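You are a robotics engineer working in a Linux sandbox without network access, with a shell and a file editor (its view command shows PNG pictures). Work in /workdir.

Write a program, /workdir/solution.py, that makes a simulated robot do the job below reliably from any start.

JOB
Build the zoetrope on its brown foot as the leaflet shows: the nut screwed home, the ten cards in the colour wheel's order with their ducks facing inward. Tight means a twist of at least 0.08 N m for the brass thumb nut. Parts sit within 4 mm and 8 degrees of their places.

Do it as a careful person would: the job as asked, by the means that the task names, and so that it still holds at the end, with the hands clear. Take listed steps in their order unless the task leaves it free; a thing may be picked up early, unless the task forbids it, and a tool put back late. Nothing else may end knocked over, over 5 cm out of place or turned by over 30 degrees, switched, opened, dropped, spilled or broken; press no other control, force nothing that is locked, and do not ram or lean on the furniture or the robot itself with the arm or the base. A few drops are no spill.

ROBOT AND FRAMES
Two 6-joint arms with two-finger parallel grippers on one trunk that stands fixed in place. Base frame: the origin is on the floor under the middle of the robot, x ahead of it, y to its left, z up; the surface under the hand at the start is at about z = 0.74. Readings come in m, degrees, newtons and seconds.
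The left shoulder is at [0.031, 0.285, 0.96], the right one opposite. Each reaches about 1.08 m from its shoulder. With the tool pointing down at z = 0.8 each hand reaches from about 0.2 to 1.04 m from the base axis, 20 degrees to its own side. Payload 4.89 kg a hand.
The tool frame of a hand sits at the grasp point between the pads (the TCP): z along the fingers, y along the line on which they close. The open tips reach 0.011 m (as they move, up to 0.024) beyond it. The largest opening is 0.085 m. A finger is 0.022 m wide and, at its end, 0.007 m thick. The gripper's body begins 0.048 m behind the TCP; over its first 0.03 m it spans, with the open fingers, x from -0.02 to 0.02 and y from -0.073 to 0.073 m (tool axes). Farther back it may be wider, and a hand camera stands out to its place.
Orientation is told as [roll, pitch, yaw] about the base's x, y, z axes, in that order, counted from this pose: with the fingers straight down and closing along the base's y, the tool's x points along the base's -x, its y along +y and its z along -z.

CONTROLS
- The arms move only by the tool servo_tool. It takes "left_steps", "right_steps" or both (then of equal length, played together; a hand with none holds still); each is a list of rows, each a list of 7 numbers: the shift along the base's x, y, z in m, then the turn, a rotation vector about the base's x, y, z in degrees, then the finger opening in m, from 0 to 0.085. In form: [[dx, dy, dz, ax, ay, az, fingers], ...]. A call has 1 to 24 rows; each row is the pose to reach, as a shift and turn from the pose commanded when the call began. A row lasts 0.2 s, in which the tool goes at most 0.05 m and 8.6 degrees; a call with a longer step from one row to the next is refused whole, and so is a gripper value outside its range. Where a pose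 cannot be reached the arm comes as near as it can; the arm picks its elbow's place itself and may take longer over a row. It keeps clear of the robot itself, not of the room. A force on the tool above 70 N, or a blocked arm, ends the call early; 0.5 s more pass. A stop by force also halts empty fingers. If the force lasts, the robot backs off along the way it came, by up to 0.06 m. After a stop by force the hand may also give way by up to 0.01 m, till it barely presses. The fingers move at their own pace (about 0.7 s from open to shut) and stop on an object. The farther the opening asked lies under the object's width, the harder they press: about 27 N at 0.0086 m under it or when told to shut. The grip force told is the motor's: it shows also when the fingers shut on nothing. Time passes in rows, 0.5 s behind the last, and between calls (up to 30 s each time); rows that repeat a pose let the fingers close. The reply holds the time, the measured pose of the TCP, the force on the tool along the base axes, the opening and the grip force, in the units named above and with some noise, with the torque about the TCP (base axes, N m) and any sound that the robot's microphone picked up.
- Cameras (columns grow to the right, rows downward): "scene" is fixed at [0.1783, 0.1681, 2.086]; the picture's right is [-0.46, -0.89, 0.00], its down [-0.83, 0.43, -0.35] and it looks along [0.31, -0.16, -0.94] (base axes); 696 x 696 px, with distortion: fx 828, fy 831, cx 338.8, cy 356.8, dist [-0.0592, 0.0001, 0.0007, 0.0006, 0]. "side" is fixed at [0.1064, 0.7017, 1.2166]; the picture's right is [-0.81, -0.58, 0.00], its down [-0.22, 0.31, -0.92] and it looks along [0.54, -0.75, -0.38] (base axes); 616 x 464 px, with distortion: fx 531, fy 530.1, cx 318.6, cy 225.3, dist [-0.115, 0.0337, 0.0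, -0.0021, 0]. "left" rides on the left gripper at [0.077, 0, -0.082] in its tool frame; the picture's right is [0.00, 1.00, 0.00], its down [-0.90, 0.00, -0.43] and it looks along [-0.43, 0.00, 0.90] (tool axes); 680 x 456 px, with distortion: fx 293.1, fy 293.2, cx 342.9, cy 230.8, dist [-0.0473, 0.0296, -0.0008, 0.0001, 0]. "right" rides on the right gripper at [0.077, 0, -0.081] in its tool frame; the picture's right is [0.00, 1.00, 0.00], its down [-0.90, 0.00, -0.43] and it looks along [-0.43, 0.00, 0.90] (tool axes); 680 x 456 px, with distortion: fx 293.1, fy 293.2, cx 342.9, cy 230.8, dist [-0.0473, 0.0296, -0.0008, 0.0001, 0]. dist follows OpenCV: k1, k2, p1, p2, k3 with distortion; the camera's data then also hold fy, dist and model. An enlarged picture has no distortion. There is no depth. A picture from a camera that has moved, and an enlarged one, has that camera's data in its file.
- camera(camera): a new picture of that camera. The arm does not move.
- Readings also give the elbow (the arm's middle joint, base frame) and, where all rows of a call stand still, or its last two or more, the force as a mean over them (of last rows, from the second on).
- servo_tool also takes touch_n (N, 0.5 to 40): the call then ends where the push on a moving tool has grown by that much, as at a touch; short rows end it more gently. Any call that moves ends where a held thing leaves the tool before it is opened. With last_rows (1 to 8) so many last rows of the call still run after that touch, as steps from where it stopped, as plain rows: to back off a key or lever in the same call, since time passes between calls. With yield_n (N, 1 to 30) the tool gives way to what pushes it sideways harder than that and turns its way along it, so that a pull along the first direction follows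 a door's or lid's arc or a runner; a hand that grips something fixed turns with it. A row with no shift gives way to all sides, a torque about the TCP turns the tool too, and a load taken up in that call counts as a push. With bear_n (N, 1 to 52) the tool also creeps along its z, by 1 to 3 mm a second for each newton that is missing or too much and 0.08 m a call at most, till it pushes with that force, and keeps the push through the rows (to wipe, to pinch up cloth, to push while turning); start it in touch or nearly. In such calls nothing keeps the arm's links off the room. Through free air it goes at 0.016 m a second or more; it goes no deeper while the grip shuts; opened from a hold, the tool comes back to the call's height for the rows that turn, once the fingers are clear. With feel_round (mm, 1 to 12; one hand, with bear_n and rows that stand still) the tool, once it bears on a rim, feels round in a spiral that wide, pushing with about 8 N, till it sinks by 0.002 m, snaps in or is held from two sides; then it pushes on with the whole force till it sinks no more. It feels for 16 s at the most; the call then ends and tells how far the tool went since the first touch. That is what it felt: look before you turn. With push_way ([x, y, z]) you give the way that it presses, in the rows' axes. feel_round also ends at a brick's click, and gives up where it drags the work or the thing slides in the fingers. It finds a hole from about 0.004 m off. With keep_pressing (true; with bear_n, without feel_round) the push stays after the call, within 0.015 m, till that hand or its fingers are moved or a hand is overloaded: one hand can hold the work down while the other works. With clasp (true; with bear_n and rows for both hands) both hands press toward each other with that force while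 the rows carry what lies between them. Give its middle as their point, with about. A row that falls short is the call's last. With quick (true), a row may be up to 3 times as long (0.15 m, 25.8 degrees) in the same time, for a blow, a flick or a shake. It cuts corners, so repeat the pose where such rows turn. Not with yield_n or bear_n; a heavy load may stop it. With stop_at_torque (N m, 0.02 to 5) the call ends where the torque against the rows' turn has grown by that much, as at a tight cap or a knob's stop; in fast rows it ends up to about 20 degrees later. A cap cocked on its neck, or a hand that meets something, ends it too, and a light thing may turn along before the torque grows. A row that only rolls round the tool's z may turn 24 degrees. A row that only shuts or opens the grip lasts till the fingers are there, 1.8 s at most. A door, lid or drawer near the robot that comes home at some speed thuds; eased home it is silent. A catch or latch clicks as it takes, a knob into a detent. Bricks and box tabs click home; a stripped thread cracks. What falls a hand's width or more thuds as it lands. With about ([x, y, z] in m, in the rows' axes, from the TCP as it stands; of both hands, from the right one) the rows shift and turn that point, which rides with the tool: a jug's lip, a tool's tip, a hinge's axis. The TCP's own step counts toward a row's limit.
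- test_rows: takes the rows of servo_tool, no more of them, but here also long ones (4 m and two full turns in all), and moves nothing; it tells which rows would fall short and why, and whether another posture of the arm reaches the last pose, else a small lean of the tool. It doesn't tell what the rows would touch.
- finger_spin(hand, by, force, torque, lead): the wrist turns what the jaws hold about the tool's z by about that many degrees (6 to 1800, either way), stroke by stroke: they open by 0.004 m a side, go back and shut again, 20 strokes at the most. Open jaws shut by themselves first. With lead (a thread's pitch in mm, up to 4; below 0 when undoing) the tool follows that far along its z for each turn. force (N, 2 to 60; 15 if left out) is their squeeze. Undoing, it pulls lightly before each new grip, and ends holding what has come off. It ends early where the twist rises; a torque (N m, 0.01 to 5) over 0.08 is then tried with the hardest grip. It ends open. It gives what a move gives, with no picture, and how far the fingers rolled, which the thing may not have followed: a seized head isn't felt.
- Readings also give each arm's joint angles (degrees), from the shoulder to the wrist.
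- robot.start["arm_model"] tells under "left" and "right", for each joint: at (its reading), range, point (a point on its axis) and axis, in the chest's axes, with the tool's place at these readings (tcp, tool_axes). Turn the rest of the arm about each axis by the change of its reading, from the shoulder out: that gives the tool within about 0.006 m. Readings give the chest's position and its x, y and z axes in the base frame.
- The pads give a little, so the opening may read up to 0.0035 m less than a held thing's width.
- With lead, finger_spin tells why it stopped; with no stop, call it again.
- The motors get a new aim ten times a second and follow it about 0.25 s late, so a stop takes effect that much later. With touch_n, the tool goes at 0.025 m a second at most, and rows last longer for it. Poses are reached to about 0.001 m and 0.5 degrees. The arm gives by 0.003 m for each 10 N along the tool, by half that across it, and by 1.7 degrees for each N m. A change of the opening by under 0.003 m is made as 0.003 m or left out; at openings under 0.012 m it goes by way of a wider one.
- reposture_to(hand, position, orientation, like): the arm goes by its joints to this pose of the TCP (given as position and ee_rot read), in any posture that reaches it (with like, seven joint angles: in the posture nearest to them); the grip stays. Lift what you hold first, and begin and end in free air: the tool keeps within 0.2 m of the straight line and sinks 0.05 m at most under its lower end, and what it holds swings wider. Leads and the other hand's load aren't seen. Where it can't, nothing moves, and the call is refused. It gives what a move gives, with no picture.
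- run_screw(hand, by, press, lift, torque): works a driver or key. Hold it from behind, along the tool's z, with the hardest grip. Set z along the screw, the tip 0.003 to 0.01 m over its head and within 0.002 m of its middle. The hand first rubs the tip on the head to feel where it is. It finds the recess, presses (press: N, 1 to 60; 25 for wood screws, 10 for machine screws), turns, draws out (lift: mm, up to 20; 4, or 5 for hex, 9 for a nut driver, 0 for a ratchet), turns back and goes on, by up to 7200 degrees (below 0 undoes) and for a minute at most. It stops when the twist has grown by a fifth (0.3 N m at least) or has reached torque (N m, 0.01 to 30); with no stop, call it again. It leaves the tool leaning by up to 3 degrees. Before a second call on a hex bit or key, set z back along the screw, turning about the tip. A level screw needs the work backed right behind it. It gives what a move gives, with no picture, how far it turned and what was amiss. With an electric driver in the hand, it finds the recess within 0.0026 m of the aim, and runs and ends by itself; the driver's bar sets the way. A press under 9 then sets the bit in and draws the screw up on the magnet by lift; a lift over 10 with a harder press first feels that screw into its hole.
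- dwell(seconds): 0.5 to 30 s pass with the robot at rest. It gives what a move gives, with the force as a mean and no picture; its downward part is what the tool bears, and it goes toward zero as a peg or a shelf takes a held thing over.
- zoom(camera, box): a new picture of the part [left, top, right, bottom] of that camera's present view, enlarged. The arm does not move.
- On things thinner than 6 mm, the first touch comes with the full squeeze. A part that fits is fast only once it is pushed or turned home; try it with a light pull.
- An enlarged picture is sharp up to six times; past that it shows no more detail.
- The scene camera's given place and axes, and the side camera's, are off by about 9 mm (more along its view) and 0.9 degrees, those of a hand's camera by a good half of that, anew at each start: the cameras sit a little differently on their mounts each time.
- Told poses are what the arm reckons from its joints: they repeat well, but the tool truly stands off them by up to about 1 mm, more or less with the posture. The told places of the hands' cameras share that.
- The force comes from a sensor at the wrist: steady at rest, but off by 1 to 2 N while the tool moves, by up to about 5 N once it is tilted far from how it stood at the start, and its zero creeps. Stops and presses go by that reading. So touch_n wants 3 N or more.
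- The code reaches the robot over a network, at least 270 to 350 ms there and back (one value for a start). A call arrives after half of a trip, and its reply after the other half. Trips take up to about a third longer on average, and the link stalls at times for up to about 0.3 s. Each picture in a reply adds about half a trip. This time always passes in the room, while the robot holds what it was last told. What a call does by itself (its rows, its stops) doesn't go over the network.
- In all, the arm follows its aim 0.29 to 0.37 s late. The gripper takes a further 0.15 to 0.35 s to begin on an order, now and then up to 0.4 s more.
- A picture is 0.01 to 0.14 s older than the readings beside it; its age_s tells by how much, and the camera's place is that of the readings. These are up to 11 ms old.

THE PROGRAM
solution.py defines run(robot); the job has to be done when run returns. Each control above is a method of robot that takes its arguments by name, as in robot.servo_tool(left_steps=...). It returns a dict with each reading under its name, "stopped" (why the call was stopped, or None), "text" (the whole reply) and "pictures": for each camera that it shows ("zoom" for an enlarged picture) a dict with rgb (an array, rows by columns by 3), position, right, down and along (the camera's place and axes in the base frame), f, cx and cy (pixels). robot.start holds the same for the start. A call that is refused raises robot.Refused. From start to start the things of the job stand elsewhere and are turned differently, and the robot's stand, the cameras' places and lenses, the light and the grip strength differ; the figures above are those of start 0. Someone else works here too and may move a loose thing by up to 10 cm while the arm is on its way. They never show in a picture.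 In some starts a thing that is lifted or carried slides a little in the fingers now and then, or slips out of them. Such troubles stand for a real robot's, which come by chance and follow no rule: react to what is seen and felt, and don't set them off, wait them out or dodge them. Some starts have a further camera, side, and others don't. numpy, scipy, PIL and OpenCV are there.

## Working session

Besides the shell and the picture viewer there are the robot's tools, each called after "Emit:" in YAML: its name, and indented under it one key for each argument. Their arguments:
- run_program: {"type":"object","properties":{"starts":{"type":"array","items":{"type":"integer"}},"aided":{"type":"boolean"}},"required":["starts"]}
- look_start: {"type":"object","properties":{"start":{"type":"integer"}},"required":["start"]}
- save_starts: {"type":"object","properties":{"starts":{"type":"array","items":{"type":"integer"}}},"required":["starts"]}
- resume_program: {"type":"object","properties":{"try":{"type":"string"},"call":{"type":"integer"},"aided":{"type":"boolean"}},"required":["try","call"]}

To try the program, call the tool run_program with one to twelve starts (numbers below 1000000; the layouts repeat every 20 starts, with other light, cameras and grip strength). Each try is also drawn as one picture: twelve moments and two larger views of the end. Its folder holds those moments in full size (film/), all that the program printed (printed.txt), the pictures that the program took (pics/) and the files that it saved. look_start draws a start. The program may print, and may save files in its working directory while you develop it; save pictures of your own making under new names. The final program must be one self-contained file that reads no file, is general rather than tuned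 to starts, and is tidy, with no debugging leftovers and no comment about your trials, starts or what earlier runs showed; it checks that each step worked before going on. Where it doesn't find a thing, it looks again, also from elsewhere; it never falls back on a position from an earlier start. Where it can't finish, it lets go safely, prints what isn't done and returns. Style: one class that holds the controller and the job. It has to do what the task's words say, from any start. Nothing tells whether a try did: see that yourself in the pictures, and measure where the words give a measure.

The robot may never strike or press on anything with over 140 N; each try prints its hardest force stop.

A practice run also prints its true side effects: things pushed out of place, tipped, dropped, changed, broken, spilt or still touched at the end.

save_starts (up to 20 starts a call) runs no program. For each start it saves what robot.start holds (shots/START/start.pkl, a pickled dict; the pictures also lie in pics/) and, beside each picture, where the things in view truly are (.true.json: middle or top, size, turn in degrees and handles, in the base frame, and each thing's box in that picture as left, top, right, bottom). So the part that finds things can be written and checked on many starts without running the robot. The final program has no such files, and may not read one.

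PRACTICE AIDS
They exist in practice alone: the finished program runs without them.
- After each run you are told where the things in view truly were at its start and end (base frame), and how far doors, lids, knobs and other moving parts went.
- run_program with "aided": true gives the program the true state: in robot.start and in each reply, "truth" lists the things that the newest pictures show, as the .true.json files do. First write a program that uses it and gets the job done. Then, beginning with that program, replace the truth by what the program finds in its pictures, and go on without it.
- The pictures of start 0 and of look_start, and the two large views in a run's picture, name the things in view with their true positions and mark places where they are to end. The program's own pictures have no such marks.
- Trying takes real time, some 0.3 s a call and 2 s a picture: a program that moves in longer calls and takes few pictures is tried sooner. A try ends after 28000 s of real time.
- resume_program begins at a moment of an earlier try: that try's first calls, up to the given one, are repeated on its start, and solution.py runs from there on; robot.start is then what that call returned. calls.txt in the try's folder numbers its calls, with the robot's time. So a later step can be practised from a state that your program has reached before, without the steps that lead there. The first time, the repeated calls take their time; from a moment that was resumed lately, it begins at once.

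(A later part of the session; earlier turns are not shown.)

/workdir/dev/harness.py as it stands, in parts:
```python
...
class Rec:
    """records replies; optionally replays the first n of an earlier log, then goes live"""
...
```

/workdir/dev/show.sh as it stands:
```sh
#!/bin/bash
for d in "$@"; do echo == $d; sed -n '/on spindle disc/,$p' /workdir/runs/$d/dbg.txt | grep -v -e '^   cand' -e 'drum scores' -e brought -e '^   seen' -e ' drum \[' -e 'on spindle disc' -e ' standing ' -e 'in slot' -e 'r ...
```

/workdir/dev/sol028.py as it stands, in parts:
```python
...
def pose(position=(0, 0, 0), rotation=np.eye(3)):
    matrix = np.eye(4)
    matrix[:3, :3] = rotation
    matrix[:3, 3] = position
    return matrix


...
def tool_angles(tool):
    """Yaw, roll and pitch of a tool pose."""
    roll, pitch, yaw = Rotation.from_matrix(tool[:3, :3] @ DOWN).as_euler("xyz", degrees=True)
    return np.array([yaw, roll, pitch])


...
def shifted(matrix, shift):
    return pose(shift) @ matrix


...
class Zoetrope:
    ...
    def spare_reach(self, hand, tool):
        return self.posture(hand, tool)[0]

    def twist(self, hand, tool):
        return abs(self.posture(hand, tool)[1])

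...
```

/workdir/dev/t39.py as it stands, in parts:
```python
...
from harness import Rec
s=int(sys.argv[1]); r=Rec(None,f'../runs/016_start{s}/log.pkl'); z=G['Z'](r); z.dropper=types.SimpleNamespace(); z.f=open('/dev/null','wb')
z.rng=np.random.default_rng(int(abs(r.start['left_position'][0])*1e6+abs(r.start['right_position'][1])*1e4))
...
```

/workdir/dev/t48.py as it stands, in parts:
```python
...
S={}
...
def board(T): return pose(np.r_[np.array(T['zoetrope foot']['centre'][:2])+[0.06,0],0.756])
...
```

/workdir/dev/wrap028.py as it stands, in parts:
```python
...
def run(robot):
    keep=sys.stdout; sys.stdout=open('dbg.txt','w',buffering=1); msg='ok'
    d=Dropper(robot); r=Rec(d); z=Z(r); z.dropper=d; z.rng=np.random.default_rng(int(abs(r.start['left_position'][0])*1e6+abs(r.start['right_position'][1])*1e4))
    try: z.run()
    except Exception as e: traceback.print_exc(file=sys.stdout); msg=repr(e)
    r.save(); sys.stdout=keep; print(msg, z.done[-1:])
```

```bash
cd /workdir/runs; for d in 028_*; do echo == $d; grep -v -e '^   cand' -e brought -e '^plan' -e '^rack' -e ' spindle \[' -e gripped -e SOUND -e ' held ' -e lowered $d/dbg.txt | sed 's/| tcp \(\[[^]]*\]\).*/\1/; s/np.float64//g; s/stopped in row [0-9]* ([a-z]* hand)://; s/the force on the tool changed[^[]*/touch /; s/  */ /g; s/\.0,/,/g; s/SWEPT.*/SWEPT/' | cut -c1-130; done
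```

```text
== 028_start2018
[44 100s] l measure bead [120.9 139. 0.1] tilt 0.0 share 0.98 [0.98] [ 57.1 171.2 160.1]
 TRUE bead [121, 139, 7, -139, 0]
[47 104s] l measure bead [120.8 139.1 0.2] tilt 0.0 share 0.95 [0.95] [117.6 139.8 89.1]
 TRUE bead [121, 139, 7, -139, 0]
ARM bead 13
[51 119s] l STOP INJECTED drop [-63.1 1.4 149.1]
[56 125s] l on spindle bead [-60. -0.1 82. ] tilt 0.0 share 0.00 [ -6.1 58.3 155.2]
[61 129s] l measure bead [-59.8 275.4 0. ] tilt 0.0 share 0.13 [0.05 0.05 0.13] [ 57.2 171.3 160. ]
 TRUE bead [-141, -172, 10, 93, 90]
 SWEPT
[82 170s] l measure bead [-231.5 182.9 -16. ] tilt 0.0 share 0.14 [0.04 0.14 0.09] [-155.6 238.7 159.8]
 TRUE bead [-141, -172, 10, 93, 90]
[87 174s] l measure bead [-231.5 182.9 -16. ] tilt 0.0 share 0.16 [0. 0.13 0.16] [-156.1 216.7 159.7]
 TRUE bead [-141, -172, 10, 93, 90]
[92 178s] l measure bead [-233. 177.9 -16. ] tilt 0.0 share 0.19 [0.16 0.19 0.11] [-215.6 179. 160.1]
 TRUE bead [-141, -172, 10, 93, 90]
 SWEPT
[113 220s] l measure bead [-155. 262.3 0. ] tilt 0.0 share 0.14 [0.05 0.14 0.11] [-155.9 239.4 159.8]
 TRUE bead [-141, -172, 10, 93, 90]
[118 224s] l measure bead [-231.7 183.1 -16. ] tilt 0.0 share 0.15 [0. 0.13 0.15] [-155.6 215.6 159.7]
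 TRUE bead [-141, -172, 10, 93, 90]
[123 228s] l measure bead [-206.6 255.7 -16. ] tilt 0.0 share 0.14 [0.04 0.14 0.06] [-156.4 182.9 160.6]
 TRUE bead [-141, -172, 10, 93, 90]
FAILED bead the bead was not found [-141, -172, 10, 93, 90]
[130 236s] l measure disc [-169.4 198. -1.4] tilt 10.8 share 0.67 [0.16 0.67 0.07] [-152.1 197.9 160.1]
 TRUE disc [-173, 198, 19, -98, 11]
[135 242s] l measure disc [-169.3 197.9 -1.1] tilt 11.1 share 0.60 [0.6 0.24 0.09] [-177. 197.8 99.1]
 TRUE disc [-173, 198, 19, -98, 11]
ARM disc 7
[139 258s] l STOP INJECTED drop [-118.3 98.4 162.8]
[144 266s] l on spindle disc [-63.4 -1.7 34.8] tilt 0.7 share 0.09 [ -5.1 59.1 155.3]
[149 270s] l measure disc [-137.6 140. -0.4] tilt 0.4 share 0.69 [0.07 0.69 0.06] [-151.9 197.7 160.2]
 TRUE disc [-138, 140, 20, -103, 0]
[154 275s] l measure disc [-137.5 140.1 -0.3] tilt 0.2 share 0.62 [0.62 0.62 0.07] [-137.4 139.5 101.1]
 TRUE disc [-138, 140, 20, -103, 0]
ARM disc 13
[158 291s] l STOP INJECTED drop [-60.7 0.3 163.1]
[163 299s] l on spindle disc [-60.9 0.2 26.9] tilt 1.1 share 0.51 [ -4.7 59.5 155.7]
MOUNTED disc [-60, 0, 46, -115, 0]
[166 303s] l measure washer [ 70. 146. -0.1] tilt 0.0 share 0.96 [0.96] [ 51.3 160.8 159.2]
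 TRUE washer [70, 146, 4, 89, 0]
[169 308s] l measure washer [ 70.1 146. -0.3] tilt 0.0 share 0.99 [0.99] [ 70.3 145.1 86.6]
 TRUE washer [70, 146, 4, 89, 0]
ARM washer 13
[173 322s] l STOP INJECTED drop [-60. 0.3 148.4]
[178 329s] l on spindle washer [-60.7 0.1 73. ] tilt 0.0 share 0.31 [ -5.1 59.1 154.9]
MOUNTED washer [-60, 0, 70, 76, 0]
[182 336s] r measure nut [ 84.8 -75. 0. ] tilt 0.0 share 0.89 [0.89] [ 71. -84.8 160. ]
 TRUE nut [85, -75, 7, 139, 0]
[185 340s] r measure nut [ 84.9 -74.9 0.1] tilt 0.0 share 0.91 [0.91] [ 84.4 -75.3 88.7]
 TRUE nut [85, -75, 7, 139, 0]
ARM nut 5
[189 354s] r STOP INJECTED drop [ 40.9 -58.6 149.2]
[194 359s] r on spindle nut [-60.1 -0.1 87. ] tilt 0.0 share 0.00 [ 17.2 21.6 152.5]
[198 362s] r measure nut [ 33.4 -54.7 -0. ] tilt 0.0 share 0.72 [0.1 0.72] [ 70. -84.7 159.8]
 TRUE nut [33, -54, 7, 152, 0]
[202 372s] r measure nut [ 33.4 -54.5 -0.1] tilt 0.0 share 0.71 [0.71] [ 33.2 -54.6 88.7]
 TRUE nut [33, -54, 7, 152, 0]
ARM nut 13
[206 386s] r STOP INJECTED drop [-10.6 -28.7 150.5]
[212 393s] r on spindle nut [-60. 0.1 87. ] tilt 0.0 share 0.00 [-61.4 80.2 152. ]
[216 398s] r measure nut [ -0.4 -26. -0. ] tilt 0.0 share 0.19 [0.09 0.19] [ 71. -85.1 160.1]
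 TRUE nut [-1, -33, 47, 105, 1]
 SWEPT
[238 434s] r measure nut [ 10. -37.2 -0. ] tilt 0.0 share 0.23 [0.14 0.23 0.2 ] [ 8. -18.5 160.4]
 TRUE nut [-1, -33, 47, 105, 1]
[243 439s] r measure nut [ 4.7 -28. -0. ] tilt 0.0 share 0.22 [0.1 0.22 0.15] [ 38. -72.8 159.9]
 TRUE nut [-1, -33, 47, 105, 1]
[248 444s] r measure nut [ 58.1 -303. 16. ] tilt 0.0 share 0.19 [0.13 0.19 0.16] [ 66.5 -288. 159.8]
 TRUE nut [-1, -33, 47, 105, 1]
 SWEPT
[269 477s] r measure nut [ 10. -36.7 0. ] tilt 0.0 share 0.30 [0.13 0.3 0.24] [ 8.4 -18.6 159.2]
 TRUE nut [-1, -33, 47, 105, 1]
[274 481s] r measure nut [ 9. -37.6 0. ] tilt 0.0 share 0.26 [0.06 0.26 0.26] [ 17.9 -4.4 160.9]
 TRUE nut [-1, -33, 47, 105, 1]
[279 485s] r measure nut [ 4.1 -28.2 -0. ] tilt 0.0 share 0.22 [0.07 0.22 0.13] [ 38.2 -74.9 160. ]
 TRUE nut [-1, -33, 47, 105, 1]
FAILED nut the nut was not found [-1, -33, 47, 105, 1]
[283 494s] l measure band [149.8 326.1 0.4] tilt 2.4 share 0.64 [0.64 0.64 0.04] [103.1 337.9 160. ]
 TRUE band [150, 326, 12, 65, 0]
[285 499s] l measure band [150.5 326. 0.1] tilt 1.5 share 0.51 [0.51 0.51 0.05] [ 95.1 372.6 103. ]
 TRUE band [150, 326, 12, 65, 0]
ARM band 8
[289 511s] l STOP INJECTED drop [ 32.7 238.6 178.7]
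[293 518s] l measure band [ 91.8 238.3 0.4] tilt 0.6 share 0.72 [0.03 0.72 0.04] [102.7 338.4 160. ]
 TRUE band [92, 239, 12, 49, 0]
[295 522s] l measure band [ 92.6 238.7 0.5] tilt 0.8 share 0.68 [0.68 0.68 0.04] [ 79.3 309.7 101.2]
 TRUE band [92, 239, 12, 49, 0]
ARM band 8
[299 534s] l STOP INJECTED drop [ 13.7 173. 177.7]
[303 541s] l measure band [ 44.9 166.3 -1. ] tilt 0.3 share 0.74 [0.02 0.74 0.07] [102.3 337.3 159.5]
 TRUE band [44, 168, 12, 40, 0]
[305 545s] l measure band [ 45.2 167.3 0.2] tilt 0.7 share 0.75 [0.75] [ 58.1 238.9 98.3]
 TRUE band [44, 168, 12, 40, 0]
MOUNTED band
[311 562s] l STOP touch [-119.6 253. 38.5]
[311 562s] l laid down [-120. 180. 0.] [-119.6 253. 38.5]
Not done: tightening, red card, orange card, yellow card, green card, teal card, blue card, purple card, pink card, brown card, wh
real 582 calls 315
== 028_start2028
[44 100s] l measure bead [ 18. 119. 0.1] tilt 0.0 share 0.97 [0.97] [ 38.6 119.9 159.4]
 TRUE bead [18, 119, 7, -46, 0]
[47 105s] l measure bead [ 17.9 119. 0.1] tilt 0.0 share 0.99 [0.99] [ 18.2 118.6 90.1]
 TRUE bead [18, 119, 7, -46, 0]
ARM bead 15
[54 122s] l STOP INJECTED drop [-60.2 -0. 138.1]
[59 128s] l on spindle bead [-60.3 -0. 26.6] tilt 0.0 share 1.00 [ 11.3 -45.5 149.2]
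MOUNTED bead [-60, -0, 33, -38, 0]
[64 132s] l measure disc [-162.8 173.7 -17.2] tilt 15.2 share 0.19 [0.19 0.18 0.09] [-145.8 171.6 160.4]
 TRUE disc [-176, 178, 18, 117, 11]
 SWEPT
[85 173s] l measure disc [-174.8 180.3 -7.6] tilt 10.3 share 0.21 [0.21 0.18 0.08] [-154. 178.5 160.1]
 TRUE disc [-176, 178, 18, 117, 11]
[90 178s] l measure disc [-172.3 177.9 -1.7] tilt 10.8 share 0.81 [0.13 0.81 0.08] [-183.8 301.6 160.3]
 TRUE disc [-176, 178, 18, 117, 11]
[93 185s] l measure disc [-172.2 178. -1.6] tilt 10.7 share 0.88 [0.88] [-180.7 178.4 99.1]
 TRUE disc [-176, 178, 18, 117, 11]
ARM disc 12
[97 199s] l STOP INJECTED drop [-60.2 0.1 161.7]
[102 206s] l on spindle disc [-62.9 4.5 43.9] tilt 0.3 share 0.07 [ 12.5 -45.5 149.1]
[106 210s] l measure disc [-77.6 27.3 25.6] tilt 9.2 share 0.17 [0.08 0.17] [-154.3 178.2 159.4]
 TRUE disc [-84, 36, 76, 93, 56]
 SWEPT
[127 251s] l measure disc [-60.7 19.2 28.6] tilt 11.7 share 0.16 [0.14 0.16 0.14] [-40.2 27.8 159.7]
 TRUE disc [-84, 36, 76, 93, 56]
[130 256s] r measure disc [ -9.5 -287.4 23.4] tilt 12.2 share 0.10 [0.1] [ -1.3 -270.5 159.9]
 TRUE disc [-84, 36, 76, 93, 56]
[135 261s] r measure disc [ 226.5 -127.3 -18. ] tilt 12.4 share 0.12 [0.1 0.1 0.12] [ 195. -105.6 159.4]
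 TRUE disc [-84, 36, 76, 93, 56]
 SWEPT
[157 305s] l measure disc [ -71.5 -171.7 16. ] tilt 9.0 share 0.16 [0.12 0.13 0.16] [-40.1 28.2 160.2]
 TRUE disc [-84, 36, 76, 93, 56]
[161 311s] r measure disc [ -7.8 -283.5 19. ] tilt 14.4 share 0.09 [0.09 0.09] [ -2.2 -269.9 159.3]
 TRUE disc [-84, 36, 76, 93, 56]
[164 316s] l measure disc [-194.8 346.9 -19.5] tilt 8.3 share 0.06 [0.06] [-182.3 331.8 160.2]
 TRUE disc [-84, 36, 76, 93, 56]
FAILED disc the disc was not found [-84, 36, 76, 93, 56]
Not done: disc, washer, nut, tightening, red card, orange card, yellow card, green card, teal card, blue card, purple card, pink c
real 395 calls 168
== 028_start2052
[43 96s] r measure bead [161.9 -90.9 0.1] tilt 0.0 share 0.98 [0.98] [180.6 -91.4 159.2]
 TRUE bead [162, -91, 7, 94, 0]
[46 100s] r measure bead [161.9 -91. 0.1] tilt 0.0 share 0.99 [0.99] [162.4 -90.4 90.6]
 TRUE bead [162, -91, 7, 94, 0]
ARM bead 8
[50 114s] r STOP INJECTED drop [ 34.7 -38.8 150. ]
[55 119s] r on spindle bead [-60.1 -0.4 81.1] tilt 0.0 share 0.00 [ 3. 37.1 158.5]
[60 123s] r measure bead [ 89. -59.3 0.1] tilt 0.0 share 0.99 [0.11 0.99 0.23] [181.1 -92.1 159.2]
 TRUE bead [89, -59, 7, 85, 0]
[63 128s] r measure bead [ 89. -59.2 0.1] tilt 0.0 share 0.99 [0.99] [ 88.4 -57.8 90.3]
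 TRUE bead [89, -59, 7, 85, 0]
ARM bead 6
[67 142s] r STOP INJECTED drop [ 29.5 -35.8 150.5]
[72 147s] r on spindle bead [-60.2 -0.5 81.4] tilt 0.0 share 0.00 [ 9.9 18.6 158.5]
[77 151s] r measure bead [ 86.9 -57.7 0.1] tilt 0.0 share 0.99 [0.09 0.99 0.23] [180.8 -91.4 159.7]
 TRUE bead [87, -58, 7, 70, 0]
[80 157s] r measure bead [ 86.9 -57.6 0.1] tilt 0.0 share 1.00 [1.] [ 87.3 -56.8 89.6]
 TRUE bead [87, -58, 7, 70, 0]
[96 188s] r on spindle bead [-59.6 0.2 26.7] tilt 0.0 share 1.00 [ 2.7 36.3 159.1]
MOUNTED bead [-60, -0, 33, 88, 0]
[100 195s] l measure disc [-124. 197. -0.1] tilt 0.1 share 0.83 [0.83] [-104.4 196.5 160. ]
 TRUE disc [-124, 197, 20, 73, 0]
[103 198s] l measure disc [-123.9 196.9 -0.1] tilt 0.1 share 0.85 [0.85] [-124.2 196.9 101.5]
 TRUE disc [-124, 197, 20, 73, 0]
ARM disc 15
[107 214s] l STOP INJECTED drop [-59.3 -0. 162.6]
[112 220s] l on spindle disc [-60.1 0.1 39.7] tilt 0.3 share 0.61 [ -2.1 -39.6 166.1]
MOUNTED disc [-60, -0, 60, 46, 0]
[116 227s] r measure washer [ 51. -70. -0.1] tilt 0.0 share 0.91 [0.91] [ 69.7 -70.4 159.4]
 TRUE washer [51, -70, 4, 173, 0]
[119 231s] r measure washer [ 51.2 -70. -0.2] tilt 0.0 share 0.97 [0.97] [ 51.4 -69.7 86.3]
 TRUE washer [51, -70, 4, 173, 0]
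ARM washer 7
[123 244s] r STOP INJECTED drop [-16. -28.1 148.1]
[128 249s] r on spindle washer [-59.9 -0.1 82.6] tilt 0.0 share 0.00 [ 10.6 18.7 158.2]
[133 252s] r measure washer [ 21.7 -44.3 -0.1] tilt 0.0 share 0.88 [0.1 0.88 0.17] [ 69.8 -69.9 160.6]
 TRUE washer [22, -44, 4, 173, 0]
[137 263s] r measure washer [ 21.6 -44. -0.1] tilt 0.0 share 0.99 [0.99] [ 25. -46.5 87. ]
 TRUE washer [22, -44, 4, 173, 0]
ARM washer 6
[141 277s] r STOP INJECTED drop [ 15. -41. 148.3]
[147 284s] r on spindle washer [-59.7 0.1 82.7] tilt 0.0 share 0.00 [-111.5 51.1 159.1]
[152 290s] r measure washer [ 23.7 -43.8 -0.1] tilt 0.0 share 0.88 [0.09 0.88 0.12] [ 70. -70.7 159.2]
 TRUE washer [24, -44, 4, 166, 0]
[156 301s] r measure washer [ 23.6 -43.5 -0.1] tilt 0.0 share 0.99 [0.99] [ 27.5 -45.9 88. ]
 TRUE washer [24, -44, 4, 166, 0]
[172 332s] r on spindle washer [-60.2 -0.3 79.4] tilt 0.0 share 0.88 [ 3.3 36.8 158.8]
MOUNTED washer [-60, 0, 84, 51, 0]
[176 340s] l measure nut [ 41. 129.1 -0. ] tilt 0.0 share 0.86 [0.86] [ 60.3 129. 159.4]
 TRUE nut [41, 129, 7, 37, 0]
[179 344s] l measure nut [ 40.9 129. -0. ] tilt 0.0 share 0.95 [0.95] [ 40.8 129.4 89.4]
 TRUE nut [41, 129, 7, 37, 0]
ARM nut 8
[183 357s] l STOP INJECTED drop [-40.3 25.7 149.1]
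[188 362s] l on spindle nut [-60.2 -0.1 78.8] tilt 0.0 share 0.00 [ -2.2 -39. 166.1]
[192 366s] l measure nut [ 0.5 75.5 -0.1] tilt 0.0 share 0.71 [0.08 0.71] [ 60.5 129. 159.8]
 TRUE nut [1, 75, 7, 21, 0]
[195 374s] l measure nut [ 0.5 75.6 -0.1] tilt 0.0 share 0.84 [0.84] [ 3.5 78.7 86.8]
 TRUE nut [1, 75, 7, 21, 0]
ARM nut 4
[199 387s] l STOP INJECTED drop [ 3.5 78.8 149. ]
[205 394s] l on spindle nut [-60.1 0. 76.4] tilt 0.0 share 0.00 [-112.4 -45.4 165.8]
[209 401s] l measure nut [-0.6 76.3 -0. ] tilt 0.0 share 0.69 [0.13 0.69] [ 60.4 129. 159.7]
 TRUE nut [0, 76, 7, 26, 0]
[212 409s] l measure nut [-0.6 76.5 -0.1] tilt 0.0 share 0.79 [0.79] [ 2.4 78.8 87.3]
 TRUE nut [0, 76, 7, 26, 0]
[224 434s] l STOP touch [-64.5 2.3 123. ]
[230 441s] l on spindle nut [-60.4 -0.3 94.7] tilt 0.0 share 0.65 [ -2. -38.9 165.7]
MOUNTED nut [-60, -0, 102, 136, 0]
[232 445s] l measure band [ 79.9 300.2 0.7] tilt 0.0 share 0.82 [0.82] [102.2 302.3 159.6]
 TRUE band [80, 300, 12, -90, 0]
[234 450s] l measure band [ 80.1 300. 0.3] tilt 0.4 share 0.81 [0.81] [ 67.2 372.4 100.1]
 TRUE band [80, 300, 12, -90, 0]
ARM band 15
[238 464s] l STOP INJECTED drop [-41.6 71. 178. ]
[242 471s] l measure band [ 79.7 297.5 11.6] tilt 8.4 share 0.05 [0.05] [101.5 302.4 159.8]
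 TRUE band [-46, 35, 58, -116, 41]
 SWEPT
[260 500s] l measure band [-45.9 30.7 43.4] tilt 16.1 share 0.10 [0.1 0.09 0.09] [-28.1 24.3 160.7]
 TRUE band [-46, 35, 58, -116, 41]
[263 507s] r measure band [-23.7 33.9 1.5] tilt 2.1 share 0.06 [0.02 0.06 0.04] [ 15.6 -0.3 159.6]
 TRUE band [-46, 35, 58, -116, 41]
[266 514s] l measure band [-50.4 16.9 45.1] tilt 14.3 share 0.25 [0. 0.25 0.03] [ 20.3 73.9 159.5]
 TRUE band [-46, 35, 58, -116, 41]
 SWEPT
[284 544s] l measure band [-12.9 12.1 -2.4] tilt 11.3 share 0.09 [0.09 0.09 0.08] [-28.3 23.6 160.5]
 TRUE band [-46, 35, 58, -116, 41]
[287 550s] r measure band [-23.8 34.4 1.4] tilt 0.6 share 0.06 [0.02 0.06 0.04] [ 16.3 -0. 160.1]
 TRUE band [-46, 35, 58, -116, 41]
[290 557s] l measure band [-50.3 16.5 44.6] tilt 13.6 share 0.21 [0. 0.21 0.03] [ 18.1 72.9 159.9]
 TRUE band [-46, 35, 58, -116, 41]
Stopped: the band was not found
Not done: tightening, red card, orange card, yellow card, green card, teal card, blue card, purple card, pink card, brown card, wh
real 529 calls 292
== 028_start2063
[44 100s] l measure bead [131. 124. 0.1] tilt 0.0 share 0.99 [0.99] [113.1 137.5 159.9]
 TRUE bead [131, 124, 7, -45, 0]
[47 104s] l measure bead [130.9 124.1 0.1] tilt 0.0 share 0.98 [0.98] [131.2 124.5 89.4]
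 TRUE bead [131, 124, 7, -45, 0]
[56 116s] l measure bead [126.9 188.6 0.1] tilt 0.0 share 0.99 [0.08 0.99 0.29] [112.7 137.3 159.9]
 TRUE bead [127, 189, 7, -42, 0]
[59 122s] l measure bead [126.9 188.6 0.1] tilt 0.0 share 0.99 [0.99] [127. 189. 90.1]
 TRUE bead [127, 189, 7, -42, 0]
ARM bead 14
[63 136s] l STOP INJECTED drop [-59.9 -0.3 150.3]
[68 141s] l on spindle bead [-60.3 0. 26.5] tilt 0.0 share 1.00 [ 3.3 -38.1 163.3]
MOUNTED bead [-60, 0, 33, -38, 0]
[71 145s] l measure disc [-70. 195.1 -0.2] tilt 0.0 share 0.77 [0.77] [-50. 194.2 160.1]
 TRUE disc [-70, 195, 20, -90, 0]
[74 149s] l measure disc [-69.9 195.1 -0.1] tilt 0.1 share 0.82 [0.82] [-69.9 195. 100.9]
 TRUE disc [-70, 195, 20, -90, 0]
ARM disc 14
[78 164s] l STOP INJECTED drop [-59.8 -0.7 163.1]
[83 170s] l on spindle disc [-60.1 0.1 39.6] tilt 0.2 share 0.70 [ 3. -36.9 163.3]
MOUNTED disc [-60, 0, 60, -91, 0]
[87 177s] r measure washer [ 101. -202. -0.1] tilt 0.0 share 0.97 [0.97] [ 119.6 -201.7 159.7]
 TRUE washer [101, -202, 4, 27, 0]
[90 181s] r measure washer [ 101.1 -201.9 -0.2] tilt 0.0 share 0.99 [0.99] [ 101.4 -202.3 86.4]
 TRUE washer [101, -202, 4, 27, 0]
ARM washer 11
[94 195s] r STOP INJECTED drop [-60.4 -0.3 147.8]
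[99 200s] r on spindle washer [-59.9 -0.1 82.7] tilt 0.0 share 0.43 [ 12.3 26.5 149.9]
MOUNTED washer [102, -118, 12, 167, 90]
[103 207s] l measure nut [61. 75. -0.] tilt 0.0 share 0.84 [0.84] [ 79.4 75.8 160.1]
 TRUE nut [61, 75, 7, 72, 0]
[106 212s] l measure nut [61.1 75.1 -0.1] tilt 0.0 share 0.91 [0.91] [61.3 74.7 88.1]
 TRUE nut [61, 75, 7, 72, 0]
ARM nut 10
[110 226s] l STOP INJECTED drop [ 0.3 37.9 150.4]
[115 231s] l on spindle nut [-59.9 -0.1 79.9] tilt 0.0 share 0.00 [ 11.4 17.8 163.8]
[119 234s] l measure nut [23.2 51. -0. ] tilt 0.0 share 0.72 [0.12 0.72] [ 79.8 74.6 159.3]
 TRUE nut [23, 51, 7, 67, 0]
[123 244s] l measure nut [22.9 51.2 -0.1] tilt 0.0 share 0.74 [0.74] [25.8 53.1 87.9]
 TRUE nut [23, 51, 7, 67, 0]
ARM nut 8
[127 257s] l STOP INJECTED drop [ 4.7 40.6 149.8]
[133 264s] l on spindle nut [-60.2 0.1 79.5] tilt 0.0 share 0.00 [-97.8 -63. 162.6]
[137 270s] l measure nut [21.3 50.9 -0. ] tilt 0.0 share 0.52 [0.12 0.52] [ 80.1 74.5 160. ]
 TRUE nut [21, 51, 7, 150, 180]
[142 280s] l measure nut [23.4 52.6 -0.1] tilt 0.0 share 0.40 [0.4 0.22] [24.1 52.6 87.4]
 TRUE nut [21, 51, 7, 150, 180]
[147 288s] l measure nut [21.3 50.9 -0. ] tilt 0.0 share 0.51 [0.12 0.51] [ 79.6 74.8 159.9]
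 TRUE nut [21, 51, 7, 150, 180]
[152 298s] l measure nut [23.5 52.8 -0.1] tilt 0.0 share 0.26 [0.26 0.22] [24.5 52.7 87.8]
 TRUE nut [21, 51, 7, 150, 180]
[157 306s] l measure nut [21.3 50.9 -0. ] tilt 0.0 share 0.51 [0.12 0.51] [ 79.8 74.8 159.6]
 TRUE nut [21, 51, 7, 150, 180]
[162 316s] l measure nut [23.3 52.5 -0.1] tilt 0.0 share 0.36 [0.36 0.23] [23.7 53. 88.1]
 TRUE nut [21, 51, 7, 150, 180]
[167 325s] l measure nut [21.2 50.9 -0. ] tilt 0.0 share 0.52 [0.12 0.52] [ 79.7 75.2 159.5]
 TRUE nut [21, 51, 7, 150, 180]
[172 335s] l measure nut [23.3 52.4 -0.1] tilt 0.0 share 0.38 [0.38 0.38] [24.5 51.6 87.7]
 TRUE nut [21, 51, 7, 150, 180]
FAILED nut the nut could not be mounted [21, 51, 7, 150, 180]
[176 347s] l measure band [175.7 328.3 -1.6] tilt 11.8 share 0.67 [0.67 0.67 0.03] [162. 347.1 159.8]
 TRUE band [178, 328, 10, -32, 11]
Stopped: the band lies out of reach
Not done: tightening, red card, orange card, yellow card, green card, teal card, blue card, purple card, pink card, brown card, wh
real 375 calls 178
== 028_start2077
[44 102s] l measure bead [25. 5. 0.1] tilt 0.0 share 0.99 [0.99] [ 44.3 5.3 159.7]
 TRUE bead [25, 5, 7, -90, 0]
[48 112s] l measure bead [25. 5.2 0.2] tilt 0.0 share 1.00 [1.] [26.8 5.2 89.6]
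 TRUE bead [25, 5, 7, -90, 0]
ARM bead 8
[52 126s] l STOP INJECTED drop [ 8.4 4.8 150.1]
[58 133s] l on spindle bead [-59.9 0.4 74. ] tilt 0.0 share 0.00 [-117.2 -56.9 155. ]
[63 139s] l measure bead [15.9 4.7 0.1] tilt 0.0 share 0.97 [0.07 0.97 0.11] [ 45.2 5.3 159.5]
 TRUE bead [16, 5, 7, -69, 0]
[66 146s] l measure bead [15.8 4.8 0.1] tilt 0.0 share 0.91 [0.91] [16.1 4.7 90.1]
 TRUE bead [16, 5, 7, -69, 0]
[67 152s] l STOP touch [16.5 4.8 30.7]
ARM bead 11
[70 161s] l STOP INJECTED drop [-59.4 -0.3 152.8]
[75 166s] l on spindle bead [-60.1 0.2 27.4] tilt 0.0 share 1.00 [ 9.8 -39.3 154.9]
MOUNTED bead [-60, 0, 33, -43, 0]
[79 171s] l measure disc [-70. 195.1 -0.4] tilt 0.1 share 0.63 [0.63 0.61] [-50.4 194.3 160.7]
 TRUE disc [-70, 195, 20, -90, 0]
[83 176s] l measure disc [-70. 195. -0.3] tilt 0.2 share 0.66 [0.62 0.66] [-69.8 195.2 101.1]
 TRUE disc [-70, 195, 20, -90, 0]
ARM disc 12
[87 191s] l STOP INJECTED drop [-60.9 -0.2 162.5]
[92 197s] l on spindle disc [-60. 0.2 39.7] tilt 0.1 share 0.66 [ 8.8 -39.9 154.7]
MOUNTED disc [-60, 0, 60, -92, 0]
[96 206s] r measure washer [131.9 -87. -0.1] tilt 0.0 share 0.93 [0.93] [150.4 -87.1 159.7]
 TRUE washer [132, -87, 4, 136, 0]
[99 210s] r measure washer [132.1 -86.9 -0.2] tilt 0.0 share 0.97 [0.97] [132.1 -85.9 86.6]
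 TRUE washer [132, -87, 4, 136, 0]
ARM washer 5
[103 224s] r STOP INJECTED drop [100.1 -73.3 148.1]
[108 230s] r on spindle washer [-60. 0. 82.6] tilt 0.0 share 0.00 [ 13.6 23.8 160.6]
[111 234s] r measure washer [132.1 -87.7 -0.1] tilt 0.0 share 0.90 [0.9] [151. -87.4 159.3]
 TRUE washer [132, -87, 4, 103, 0]
[114 238s] r measure washer [132.3 -87.6 -0.2] tilt 0.0 share 0.97 [0.97] [132.2 -86.6 87.3]
 TRUE washer [132, -87, 4, 103, 0]
ARM washer 11
[118 253s] r STOP INJECTED drop [-60.3 -0.3 148.1]
[123 258s] r on spindle washer [-59.9 -0. 82.8] tilt 0.0 share 0.46 [ 5.1 42. 160.7]
MOUNTED washer [-41, 23, 48, 130, 180]
[126 262s] r measure nut [ 151.9 -146. 0. ] tilt 0.0 share 0.86 [0.86] [ 170.9 -146.2 160.5]
 TRUE nut [152, -146, 7, -160, 0]
[129 267s] r measure nut [ 151.9 -146. 0.1] tilt 0.0 share 0.87 [0.87] [ 152.4 -145.9 88.3]
 TRUE nut [152, -146, 7, -160, 0]
ARM nut 12
[133 281s] r STOP INJECTED drop [-60.3 -0. 150. ]
[138 286s] r on spindle nut [-60.1 0. 80.2] tilt 0.0 share 0.00 [ 4.3 41.9 160.6]
[142 291s] r measure nut [ 55.9 -291. 16. ] tilt 0.0 share 0.13 [0.08 0.13] [ 171.7 -145.8 159.7]
 TRUE nut [-36, -16, 51, 177, 1]
 SWEPT
[162 332s] r measure nut [-36.5 -16.2 45. ] tilt 0.0 share 0.73 [0.73] [-15.2 -16.4 160.8]
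 TRUE nut [-36, -16, 51, 177, 1]
[168 341s] r measure nut [-35.4 -16.3 44.9] tilt 0.0 share 0.60 [0.6 0.23 0.28] [-35.4 -17.5 133.4]
 TRUE nut [-36, -16, 51, 177, 1]
ARM nut 13
[172 357s] r STOP INJECTED drop [-50. -7.4 148.6]
[178 365s] r on spindle nut [-59.8 -0.1 79.8] tilt 0.0 share 0.00 [-44.5 76.4 160.2]
[183 370s] r measure nut [-28.1 -17.8 45. ] tilt 0.0 share 0.41 [0.14 0.41 0.13] [-15.7 -17.3 160.6]
 TRUE nut [-26, -17, 51, 14, 179]
 SWEPT
[205 410s] r measure nut [-26.8 -17.8 45. ] tilt 0.0 share 0.40 [0.38 0.4 0.19] [ -6. -18.5 160.8]
 TRUE nut [-26, -17, 51, 14, 179]
[210 415s] r measure nut [ 57.9 -302.8 16. ] tilt 0.0 share 0.18 [0.12 0.18 0.1 ] [ 66.9 -287.5 159.6]
 TRUE nut [-26, -17, 51, 14, 179]
[215 420s] r measure nut [-28.2 -18. 45. ] tilt 0.0 share 0.39 [0.1 0.39 0.12] [-18.3 -32.9 160.2]
 TRUE nut [-26, -17, 51, 14, 179]
 SWEPT
[237 460s] r measure nut [-27.7 -17.9 45. ] tilt 0.0 share 0.42 [0.4 0.42 0.17] [ -5.6 -17.5 160. ]
 TRUE nut [-26, -17, 51, 14, 179]
[242 470s] r measure nut [-24.6 -18.6 45. ] tilt 0.0 share 0.23 [0.23 0.21] [-26.5 -18.8 134.2]
 TRUE nut [-26, -17, 51, 14, 179]
[247 478s] r measure nut [-27.8 -17.8 45. ] tilt 0.0 share 0.42 [0.4 0.42 0.17] [ -6.4 -17.6 159.6]
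 TRUE nut [-26, -17, 51, 14, 179]
 SWEPT
[269 517s] r measure nut [-27.7 -17.8 45. ] tilt 0.0 share 0.43 [0.41 0.43 0.18] [ -5.8 -18.3 160.8]
 TRUE nut [-26, -17, 51, 14, 179]
[274 528s] r measure nut [-24.6 -18.7 45. ] tilt 0.0 share 0.23 [0.23 0.22] [-25.9 -19.4 134. ]
 TRUE nut [-26, -17, 51, 14, 179]
[279 535s] r measure nut [-27.7 -17.9 45. ] tilt 0.0 share 0.42 [0.42 0.41 0.15] [ -5.3 -18.7 159.2]
 TRUE nut [-26, -17, 51, 14, 179]
 SWEPT
[301 575s] r measure nut [-27.8 -17.8 45. ] tilt 0.0 share 0.42 [0.4 0.42 0.2 ] [ -6.7 -17.3 159.8]
 TRUE nut [-26, -17, 51, 14, 179]
[306 586s] r measure nut [-24.5 -18.8 45. ] tilt 0.0 share 0.25 [0.25 0.2 ] [-26.2 -18.3 133.5]
 TRUE nut [-26, -17, 51, 14, 179]
[311 593s] r measure nut [-27.8 -17.9 45. ] tilt 0.0 share 0.42 [0.42 0.42 0.19] [ -5.9 -18.7 159.8]
 TRUE nut [-26, -17, 51, 14, 179]
[316 604s] r measure nut [-24.6 -18.8 45. ] tilt 0.0 share 0.22 [0.22 0.2 ] [-26.5 -18.7 133.6]
 TRUE nut [-26, -17, 51, 14, 179]
FAILED nut the nut could not be mounted [-26, -17, 51, 14, 179]
[320 616s] l measure band [ 79.7 300.2 1.1] tilt 0.1 share 0.76 [0.76] [101.9 302.4 159.6]
 TRUE band [80, 300, 12, -90, 0]
[322 620s] l measure band [ 80.7 300.1 0.4] tilt 0.6 share 0.68 [0.68 0.68 0.05] [ 67. 372.8 100.8]
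 TRUE band [80, 300, 12, -90, 0]
ARM band 13
[326 634s] l STOP INJECTED drop [-36. 68.2 179.1]
[330 642s] l measure band [ 88.1 302.3 2.6] tilt 2.4 share 0.02 [0.02] [102.2 301. 160.3]
 TRUE band [-21, 87, 45, -112, 28]
 SWEPT
[348 673s] l measure band [-7.8 68.4 5.4] tilt 9.2 share 0.15 [0.13 0.15 0.08] [ 1.3 84.4 159.8]
 TRUE band [-21, 87, 45, -112, 28]
[350 675s] l measure band [-23.1 81.3 34.5] tilt 27.9 share 0.73 [0.01 0.73 0.04] [ 30. 21.8 158.9]
 TRUE band [-21, 87, 45, -112, 28]
[352 679s] l measure band [-22.7 80.8 33.3] tilt 25.7 share 0.45 [0.45 0.19 0.11] [-17.4 164.6 99.6]
 TRUE band [-21, 87, 45, -112, 28]
ARM band 11
[356 693s] l STOP INJECTED drop [-34.2 69.4 177.7]
[360 699s] l measure band [-60.6 0.4 55.2] tilt 1.1 share 0.70 [0. 0.7 0.25] [ 1.9 84.3 159.8]
 TRUE band [-61, 1, 67, -132, 1]
[362 703s] l measure band [-61.1 0.6 56.3] tilt 1.1 share 0.65 [0.64 0.65 0.42] [-35. 68.9 154.7]
 TRUE band [-61, 1, 67, -132, 1]
MOUNTED band
[368 720s] l STOP touch [-118.2 333. 38.6]
[368 720s] l laid down [-120. 260. 0.] [-118.2 333. 38.6]
Not done: tightening, red card, orange card, yellow card, green card, teal card, blue card, purple card, pink card, brown card, wh
real 687 calls 372
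== 028_start2082
[44 102s] l measure bead [-21. 87. 0.1] tilt 0.0 share 0.99 [0.99] [ -0.9 87.2 159.7]
 TRUE bead [-21, 87, 7, 154, 0]
[47 109s] l measure bead [-21.2 87.2 0.1] tilt 0.0 share 0.96 [0.96] [-21.2 86.4 89.9]
 TRUE bead [-21, 87, 7, 154, 0]
ARM bead 5
[51 122s] l STOP INJECTED drop [-25.5 78. 150.6]
[57 130s] l on spindle bead [-60.3 0.2 84.8] tilt 0.0 share 0.00 [-58.8 -78.5 148. ]
[60 135s] l measure bead [-21.9 88.1 0.1] tilt 0.0 share 1.00 [1.] [ -1.3 86.9 159.6]
 TRUE bead [-22, 88, 7, 171, 0]
[63 142s] l measure bead [-22. 88.2 0.1] tilt 0.0 share 0.97 [0.97] [-21.6 87.8 90.1]
 TRUE bead [-22, 88, 7, 171, 0]
ARM bead 6
[67 156s] l STOP INJECTED drop [-30.4 68.8 150.2]
[72 162s] l on spindle bead [-60.1 0.3 83.2] tilt 0.0 share 0.00 [-39.1 -75.6 148.3]
[75 167s] l measure bead [-24.3 82.7 0.1] tilt 0.0 share 0.97 [0.97] [ -1.2 87.2 160. ]
 TRUE bead [-24, 83, 7, 163, 0]
[78 174s] l measure bead [-24.4 82.9 0.1] tilt 0.0 share 0.97 [0.97] [-24.1 82.6 89.1]
 TRUE bead [-24, 83, 7, 163, 0]
[94 208s] l on spindle bead [-59.9 -0.1 26.8] tilt 0.0 share 1.00 [ 8.4 -37.9 147.7]
MOUNTED bead [-60, 0, 33, -138, 0]
[98 212s] l measure disc [-70. 195.1 -0.3] tilt 0.1 share 0.68 [0.66 0.68] [-50.9 194.8 160. ]
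 TRUE disc [-70, 195, 20, -90, 0]
[101 217s] l measure disc [-69.9 195. -0.2] tilt 0.2 share 0.75 [0.75] [-69.6 194.6 101.2]
 TRUE disc [-70, 195, 20, -90, 0]
ARM disc 9
[105 231s] l STOP INJECTED drop [-60.1 0.5 162.5]
[110 237s] l on spindle disc [-61.7 -0.5 89.2] tilt 1.5 share 0.15 [ 8. -39.1 148.3]
[115 241s] l measure disc [-65.5 53.3 28.6] tilt 6.1 share 0.16 [0.09 0.16 0.11] [-50.2 194.8 159.9]
 TRUE disc [-64, 70, 67, -112, 42]
 SWEPT
[135 283s] l measure disc [-45.1 63.1 29. ] tilt 13.8 share 0.15 [0.15 0.13] [-31.9 52. 159.5]
 TRUE disc [-64, 70, 67, -112, 42]
[140 289s] l measure disc [228.1 -9.5 -11.5] tilt 14.0 share 0.14 [0.09 0.11 0.14] [241.3 187.1 159.9]
 TRUE disc [-64, 70, 67, -112, 42]
[144 295s] r measure disc [ -4.9 -284.5 14.7] tilt 17.4 share 0.14 [0.14 0.09] [ -1.6 -270.3 160.4]
 TRUE disc [-64, 70, 67, -112, 42]
 SWEPT
[164 335s] l measure disc [-51.9 58. 4. ] tilt 1.6 share 0.13 [0.13 0.13] [-31.6 52. 160.7]
 TRUE disc [-64, 70, 67, -112, 42]
[169 341s] l measure disc [232.6 -3.2 -16.5] tilt 11.9 share 0.15 [0.1 0.09 0.15] [241.9 186.5 158.4]
 TRUE disc [-64, 70, 67, -112, 42]
[172 347s] r measure disc [ -4.7 -285.3 10.7] tilt 14.7 share 0.13 [0.13] [ -2. -270.1 159.4]
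 TRUE disc [-64, 70, 67, -112, 42]
FAILED disc the disc was not found [-64, 70, 67, -112, 42]
Not done: disc, washer, nut, tightening, red card, orange card, yellow card, green card, teal card, blue card, purple card, pink c
real 377 calls 176
```

```bash
cd /workdir/dev; cat > t51.py <<'EOF'
from t48 import *
import io,contextlib,types
NAMES=dict(bead='bearing bead',disc='drum disc',washer='thick washer',nut='brass thumb nut',band='drum band')
def tpose(t,B,name):
    h={'band':.012}.get(name) or PARTS[name].height/2
    return t
if __name__=='__main__':
    import collections
    L=collections.defaultdict(list)
    for s,(P,T) in S.items():
        L[s%20].append((s,tuple(T['zoetrope foot']['centre'][:2])))
    for k in sorted(L): print(k,set(x[1] for x in L[k]),len(L[k]))
    print(S[2063][1]['drum band'])
    for s in sorted(S):
        if s%20==3: print(s,S[s][1].get('drum band',{}).get('centre'),S[s][0]['left']['position'])
EOF
python3 t51.py; grep -l "plan band" ../runs/*/dbg.txt | while read f; do echo $f $(grep -m1 "plan band" $f); done | cut -c1-150
```

```text
0 {(0.62, -0.015)} 11
1 {(0.62, 0.035)} 10
2 {(0.62, 0.035)} 8
3 {(0.72, -0.015)} 12
4 {(0.72, 0.085)} 8
5 {(0.72, -0.115)} 8
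6 {(0.67, -0.065)} 11
7 {(0.57, 0.035)} 10
8 {(0.62, 0.035)} 10
9 {(0.62, -0.065)} 9
10 {(0.72, -0.065)} 7
11 {(0.72, -0.015)} 11
12 {(0.62, 0.035)} 8
13 {(0.62, -0.015)} 8
14 {(0.57, -0.015)} 9
15 {(0.62, -0.015)} 6
16 {(0.62, -0.065)} 9
17 {(0.67, -0.015)} 6
18 {(0.77, -0.065)} 10
19 {(0.67, -0.065)} 6
{'name': 'drum band', 'centre': [0.958, 0.313, 0.766], 'size': [0.15, 0.15, 0.024], 'yaw': -32.0, 'tilt': 11, 'foot_top_z': [0.735, 0.797], 'box': [164, 97, 254, 177]}
3 [0.958, 0.313, 0.766] [0.4617 0.1536 1.1297]
103 [0.958, 0.313, 0.766] [0.4392 0.2203 1.1481]
223 [0.958, 0.313, 0.766] [0.5215 0.234  1.1222]
323 [0.958, 0.313, 0.766] [0.585  0.2207 1.1367]
503 [0.958, 0.313, 0.766] [0.5227 0.2472 1.1404]
523 [0.958, 0.313, 0.766] [0.5366 0.2619 1.1257]
563 [0.958, 0.313, 0.766] [0.4491 0.1933 1.1793]
2003 [0.958, 0.313, 0.766] [0.4584 0.1661 1.1481]
2023 [0.958, 0.313, 0.766] [0.4621 0.1542 1.1626]
2043 [0.958, 0.313, 0.766] [0.4594 0.1619 1.1873]
2063 [0.958, 0.313, 0.766] [0.5806 0.2779 1.1795]
2083 [0.958, 0.313, 0.766] [0.4425 0.2109 1.1685]
../runs/012_start221/dbg.txt plan band left [-0. 0. -1.] cost -0.93 clear 49.8 spare 155
../runs/012_start222/dbg.txt plan band left [-0. -3. 10.] cost -1.01 clear 40.5 spare 98
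../runs/012_start223/dbg.txt plan band left [70. 11. 3.] cost -0.53 clear 55.1 spare 33
../runs/012_start224/dbg.txt plan band left [-0. 0. -1.] cost -0.98 clear 81.4 spare 91
../runs/012_start226/dbg.txt plan band left [-10. 0. -0.] cost -0.90 clear 106.6 spare 143
../runs/012_start228/dbg.txt plan band left [10. 0. -0.] cost -0.90 clear 12.2 spare 238
../runs/012_start230/dbg.txt plan band left [-10. 0. -0.] cost -0.95 clear 81.5 spare 64
../runs/012_start231/dbg.txt plan band left [-20. 0. -1.] cost -0.92 clear 72.0 spare 65
../runs/012_start233/dbg.txt plan band left [-0. 0. -1.] cost -0.91 clear 36.2 spare 130
../runs/012_start238/dbg.txt plan band left [70. 2. -1.] cost -0.70 clear 56.5 spare 52
../runs/015_start416/dbg.txt plan band left [-10. 0. -1.] cost -0.99 clear 97.9 spare 178
../runs/015_start418/dbg.txt plan band left [70. 2. -0.] cost -0.69 clear 56.5 spare 50
../runs/028_start2018/dbg.txt plan band 72 ('left', array([50., 2., 1.]), 'cost -0.76 clear 19.8 spare 40')
../runs/028_start2052/dbg.txt plan band 72 ('left', array([10., 0., -0.]), 'cost -1.12 clear 12.0 spare 237')
../runs/028_start2077/dbg.txt plan band 72 ('left', array([10., 0., -0.]), 'cost -1.10 clear 12.1 spare 186')
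```

```bash
cd /workdir/dev; cat > t52.py <<'EOF'
import sys,io,contextlib,types,importlib
sys.path.insert(0,'/workdir/dev')
import numpy as np
from harness import Rec
def replay(wrap,run,hook=None,quiet=True):
    G={}; exec(open(f'/workdir/dev/{wrap}.py').read(),G)
    r=Rec(None,f'/workdir/runs/{run}/log.pkl'); z=G['Z'](r); z.dropper=types.SimpleNamespace(); z.f=open('/dev/null','wb')
    z.rng=np.random.default_rng(int(abs(r.start['left_position'][0])*1e6+abs(r.start['right_position'][1])*1e4))
    if hook: hook(z,G)
    with contextlib.redirect_stdout(io.StringIO() if quiet else sys.stdout):
        try: z.run()
        except EOFError as e: print(e,file=sys.stderr)
    return z,G
if __name__=='__main__':
    K=[]
    def hook(z,G):
        old=z.plan_grip
        def f(name,options,*a): K.append((name,options)); return old(name,options,*a)
        z.plan_grip=f
    z,G=replay('wrap028','028_start2063',hook); globals().update({k:v for k,v in G.items() if not k.startswith('__')})
    name,options=K[-1]
    R=sorted([(z.spare_reach('left',t),z.spare_reach('left',t@pose([0,0,-.06])),z.spare_reach('left',shifted(t,.06*UP)),z.twist('left',t),*tool_angles(t),*t[:3,3]*1000) for t,c in options],reverse=True)
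    print(np.array(R[:8]).round(3)); print(z.board['left'].round(3)); print(z.robot.start['chest position'] if 'chest position' in z.robot.start else [k for k in z.robot.start])
EOF
python3 t52.py
```

```text
[[   0.03     0.007    0.019  101.975  -99.927  -11.817   -0.702  113.095  339.884   52.083]
 [   0.03     0.007    0.019   78.025   80.073   11.817    0.702  113.095  339.884   52.083]
 [   0.029    0.007    0.019   91.164  -90.139  -11.762    1.346  111.974  327.148   52.011]
 [   0.029    0.007    0.019   88.836   89.861   11.762   -1.346  111.974  327.148   52.011]
 [   0.028    0.005    0.017  112.754 -109.724  -11.523   -2.73   116.365  352.239   51.699]
 [   0.028    0.005    0.017   67.246   70.276   11.523    2.73   116.365  352.239   51.699]
 [   0.026    0.004    0.016   99.648   99.666   11.359   -3.355  113.034  314.417   51.485]
 [   0.026    0.004    0.016   80.352  -80.334  -11.359    3.355  113.034  314.417   51.485]]
[[ 1.     0.     0.001  0.78 ]
 [-0.     1.     0.001 -0.015]
 [-0.001 -0.001  1.     0.757]
 [ 0.     0.     0.     1.   ]]
[0.0, 0.0, 0.9599]
```

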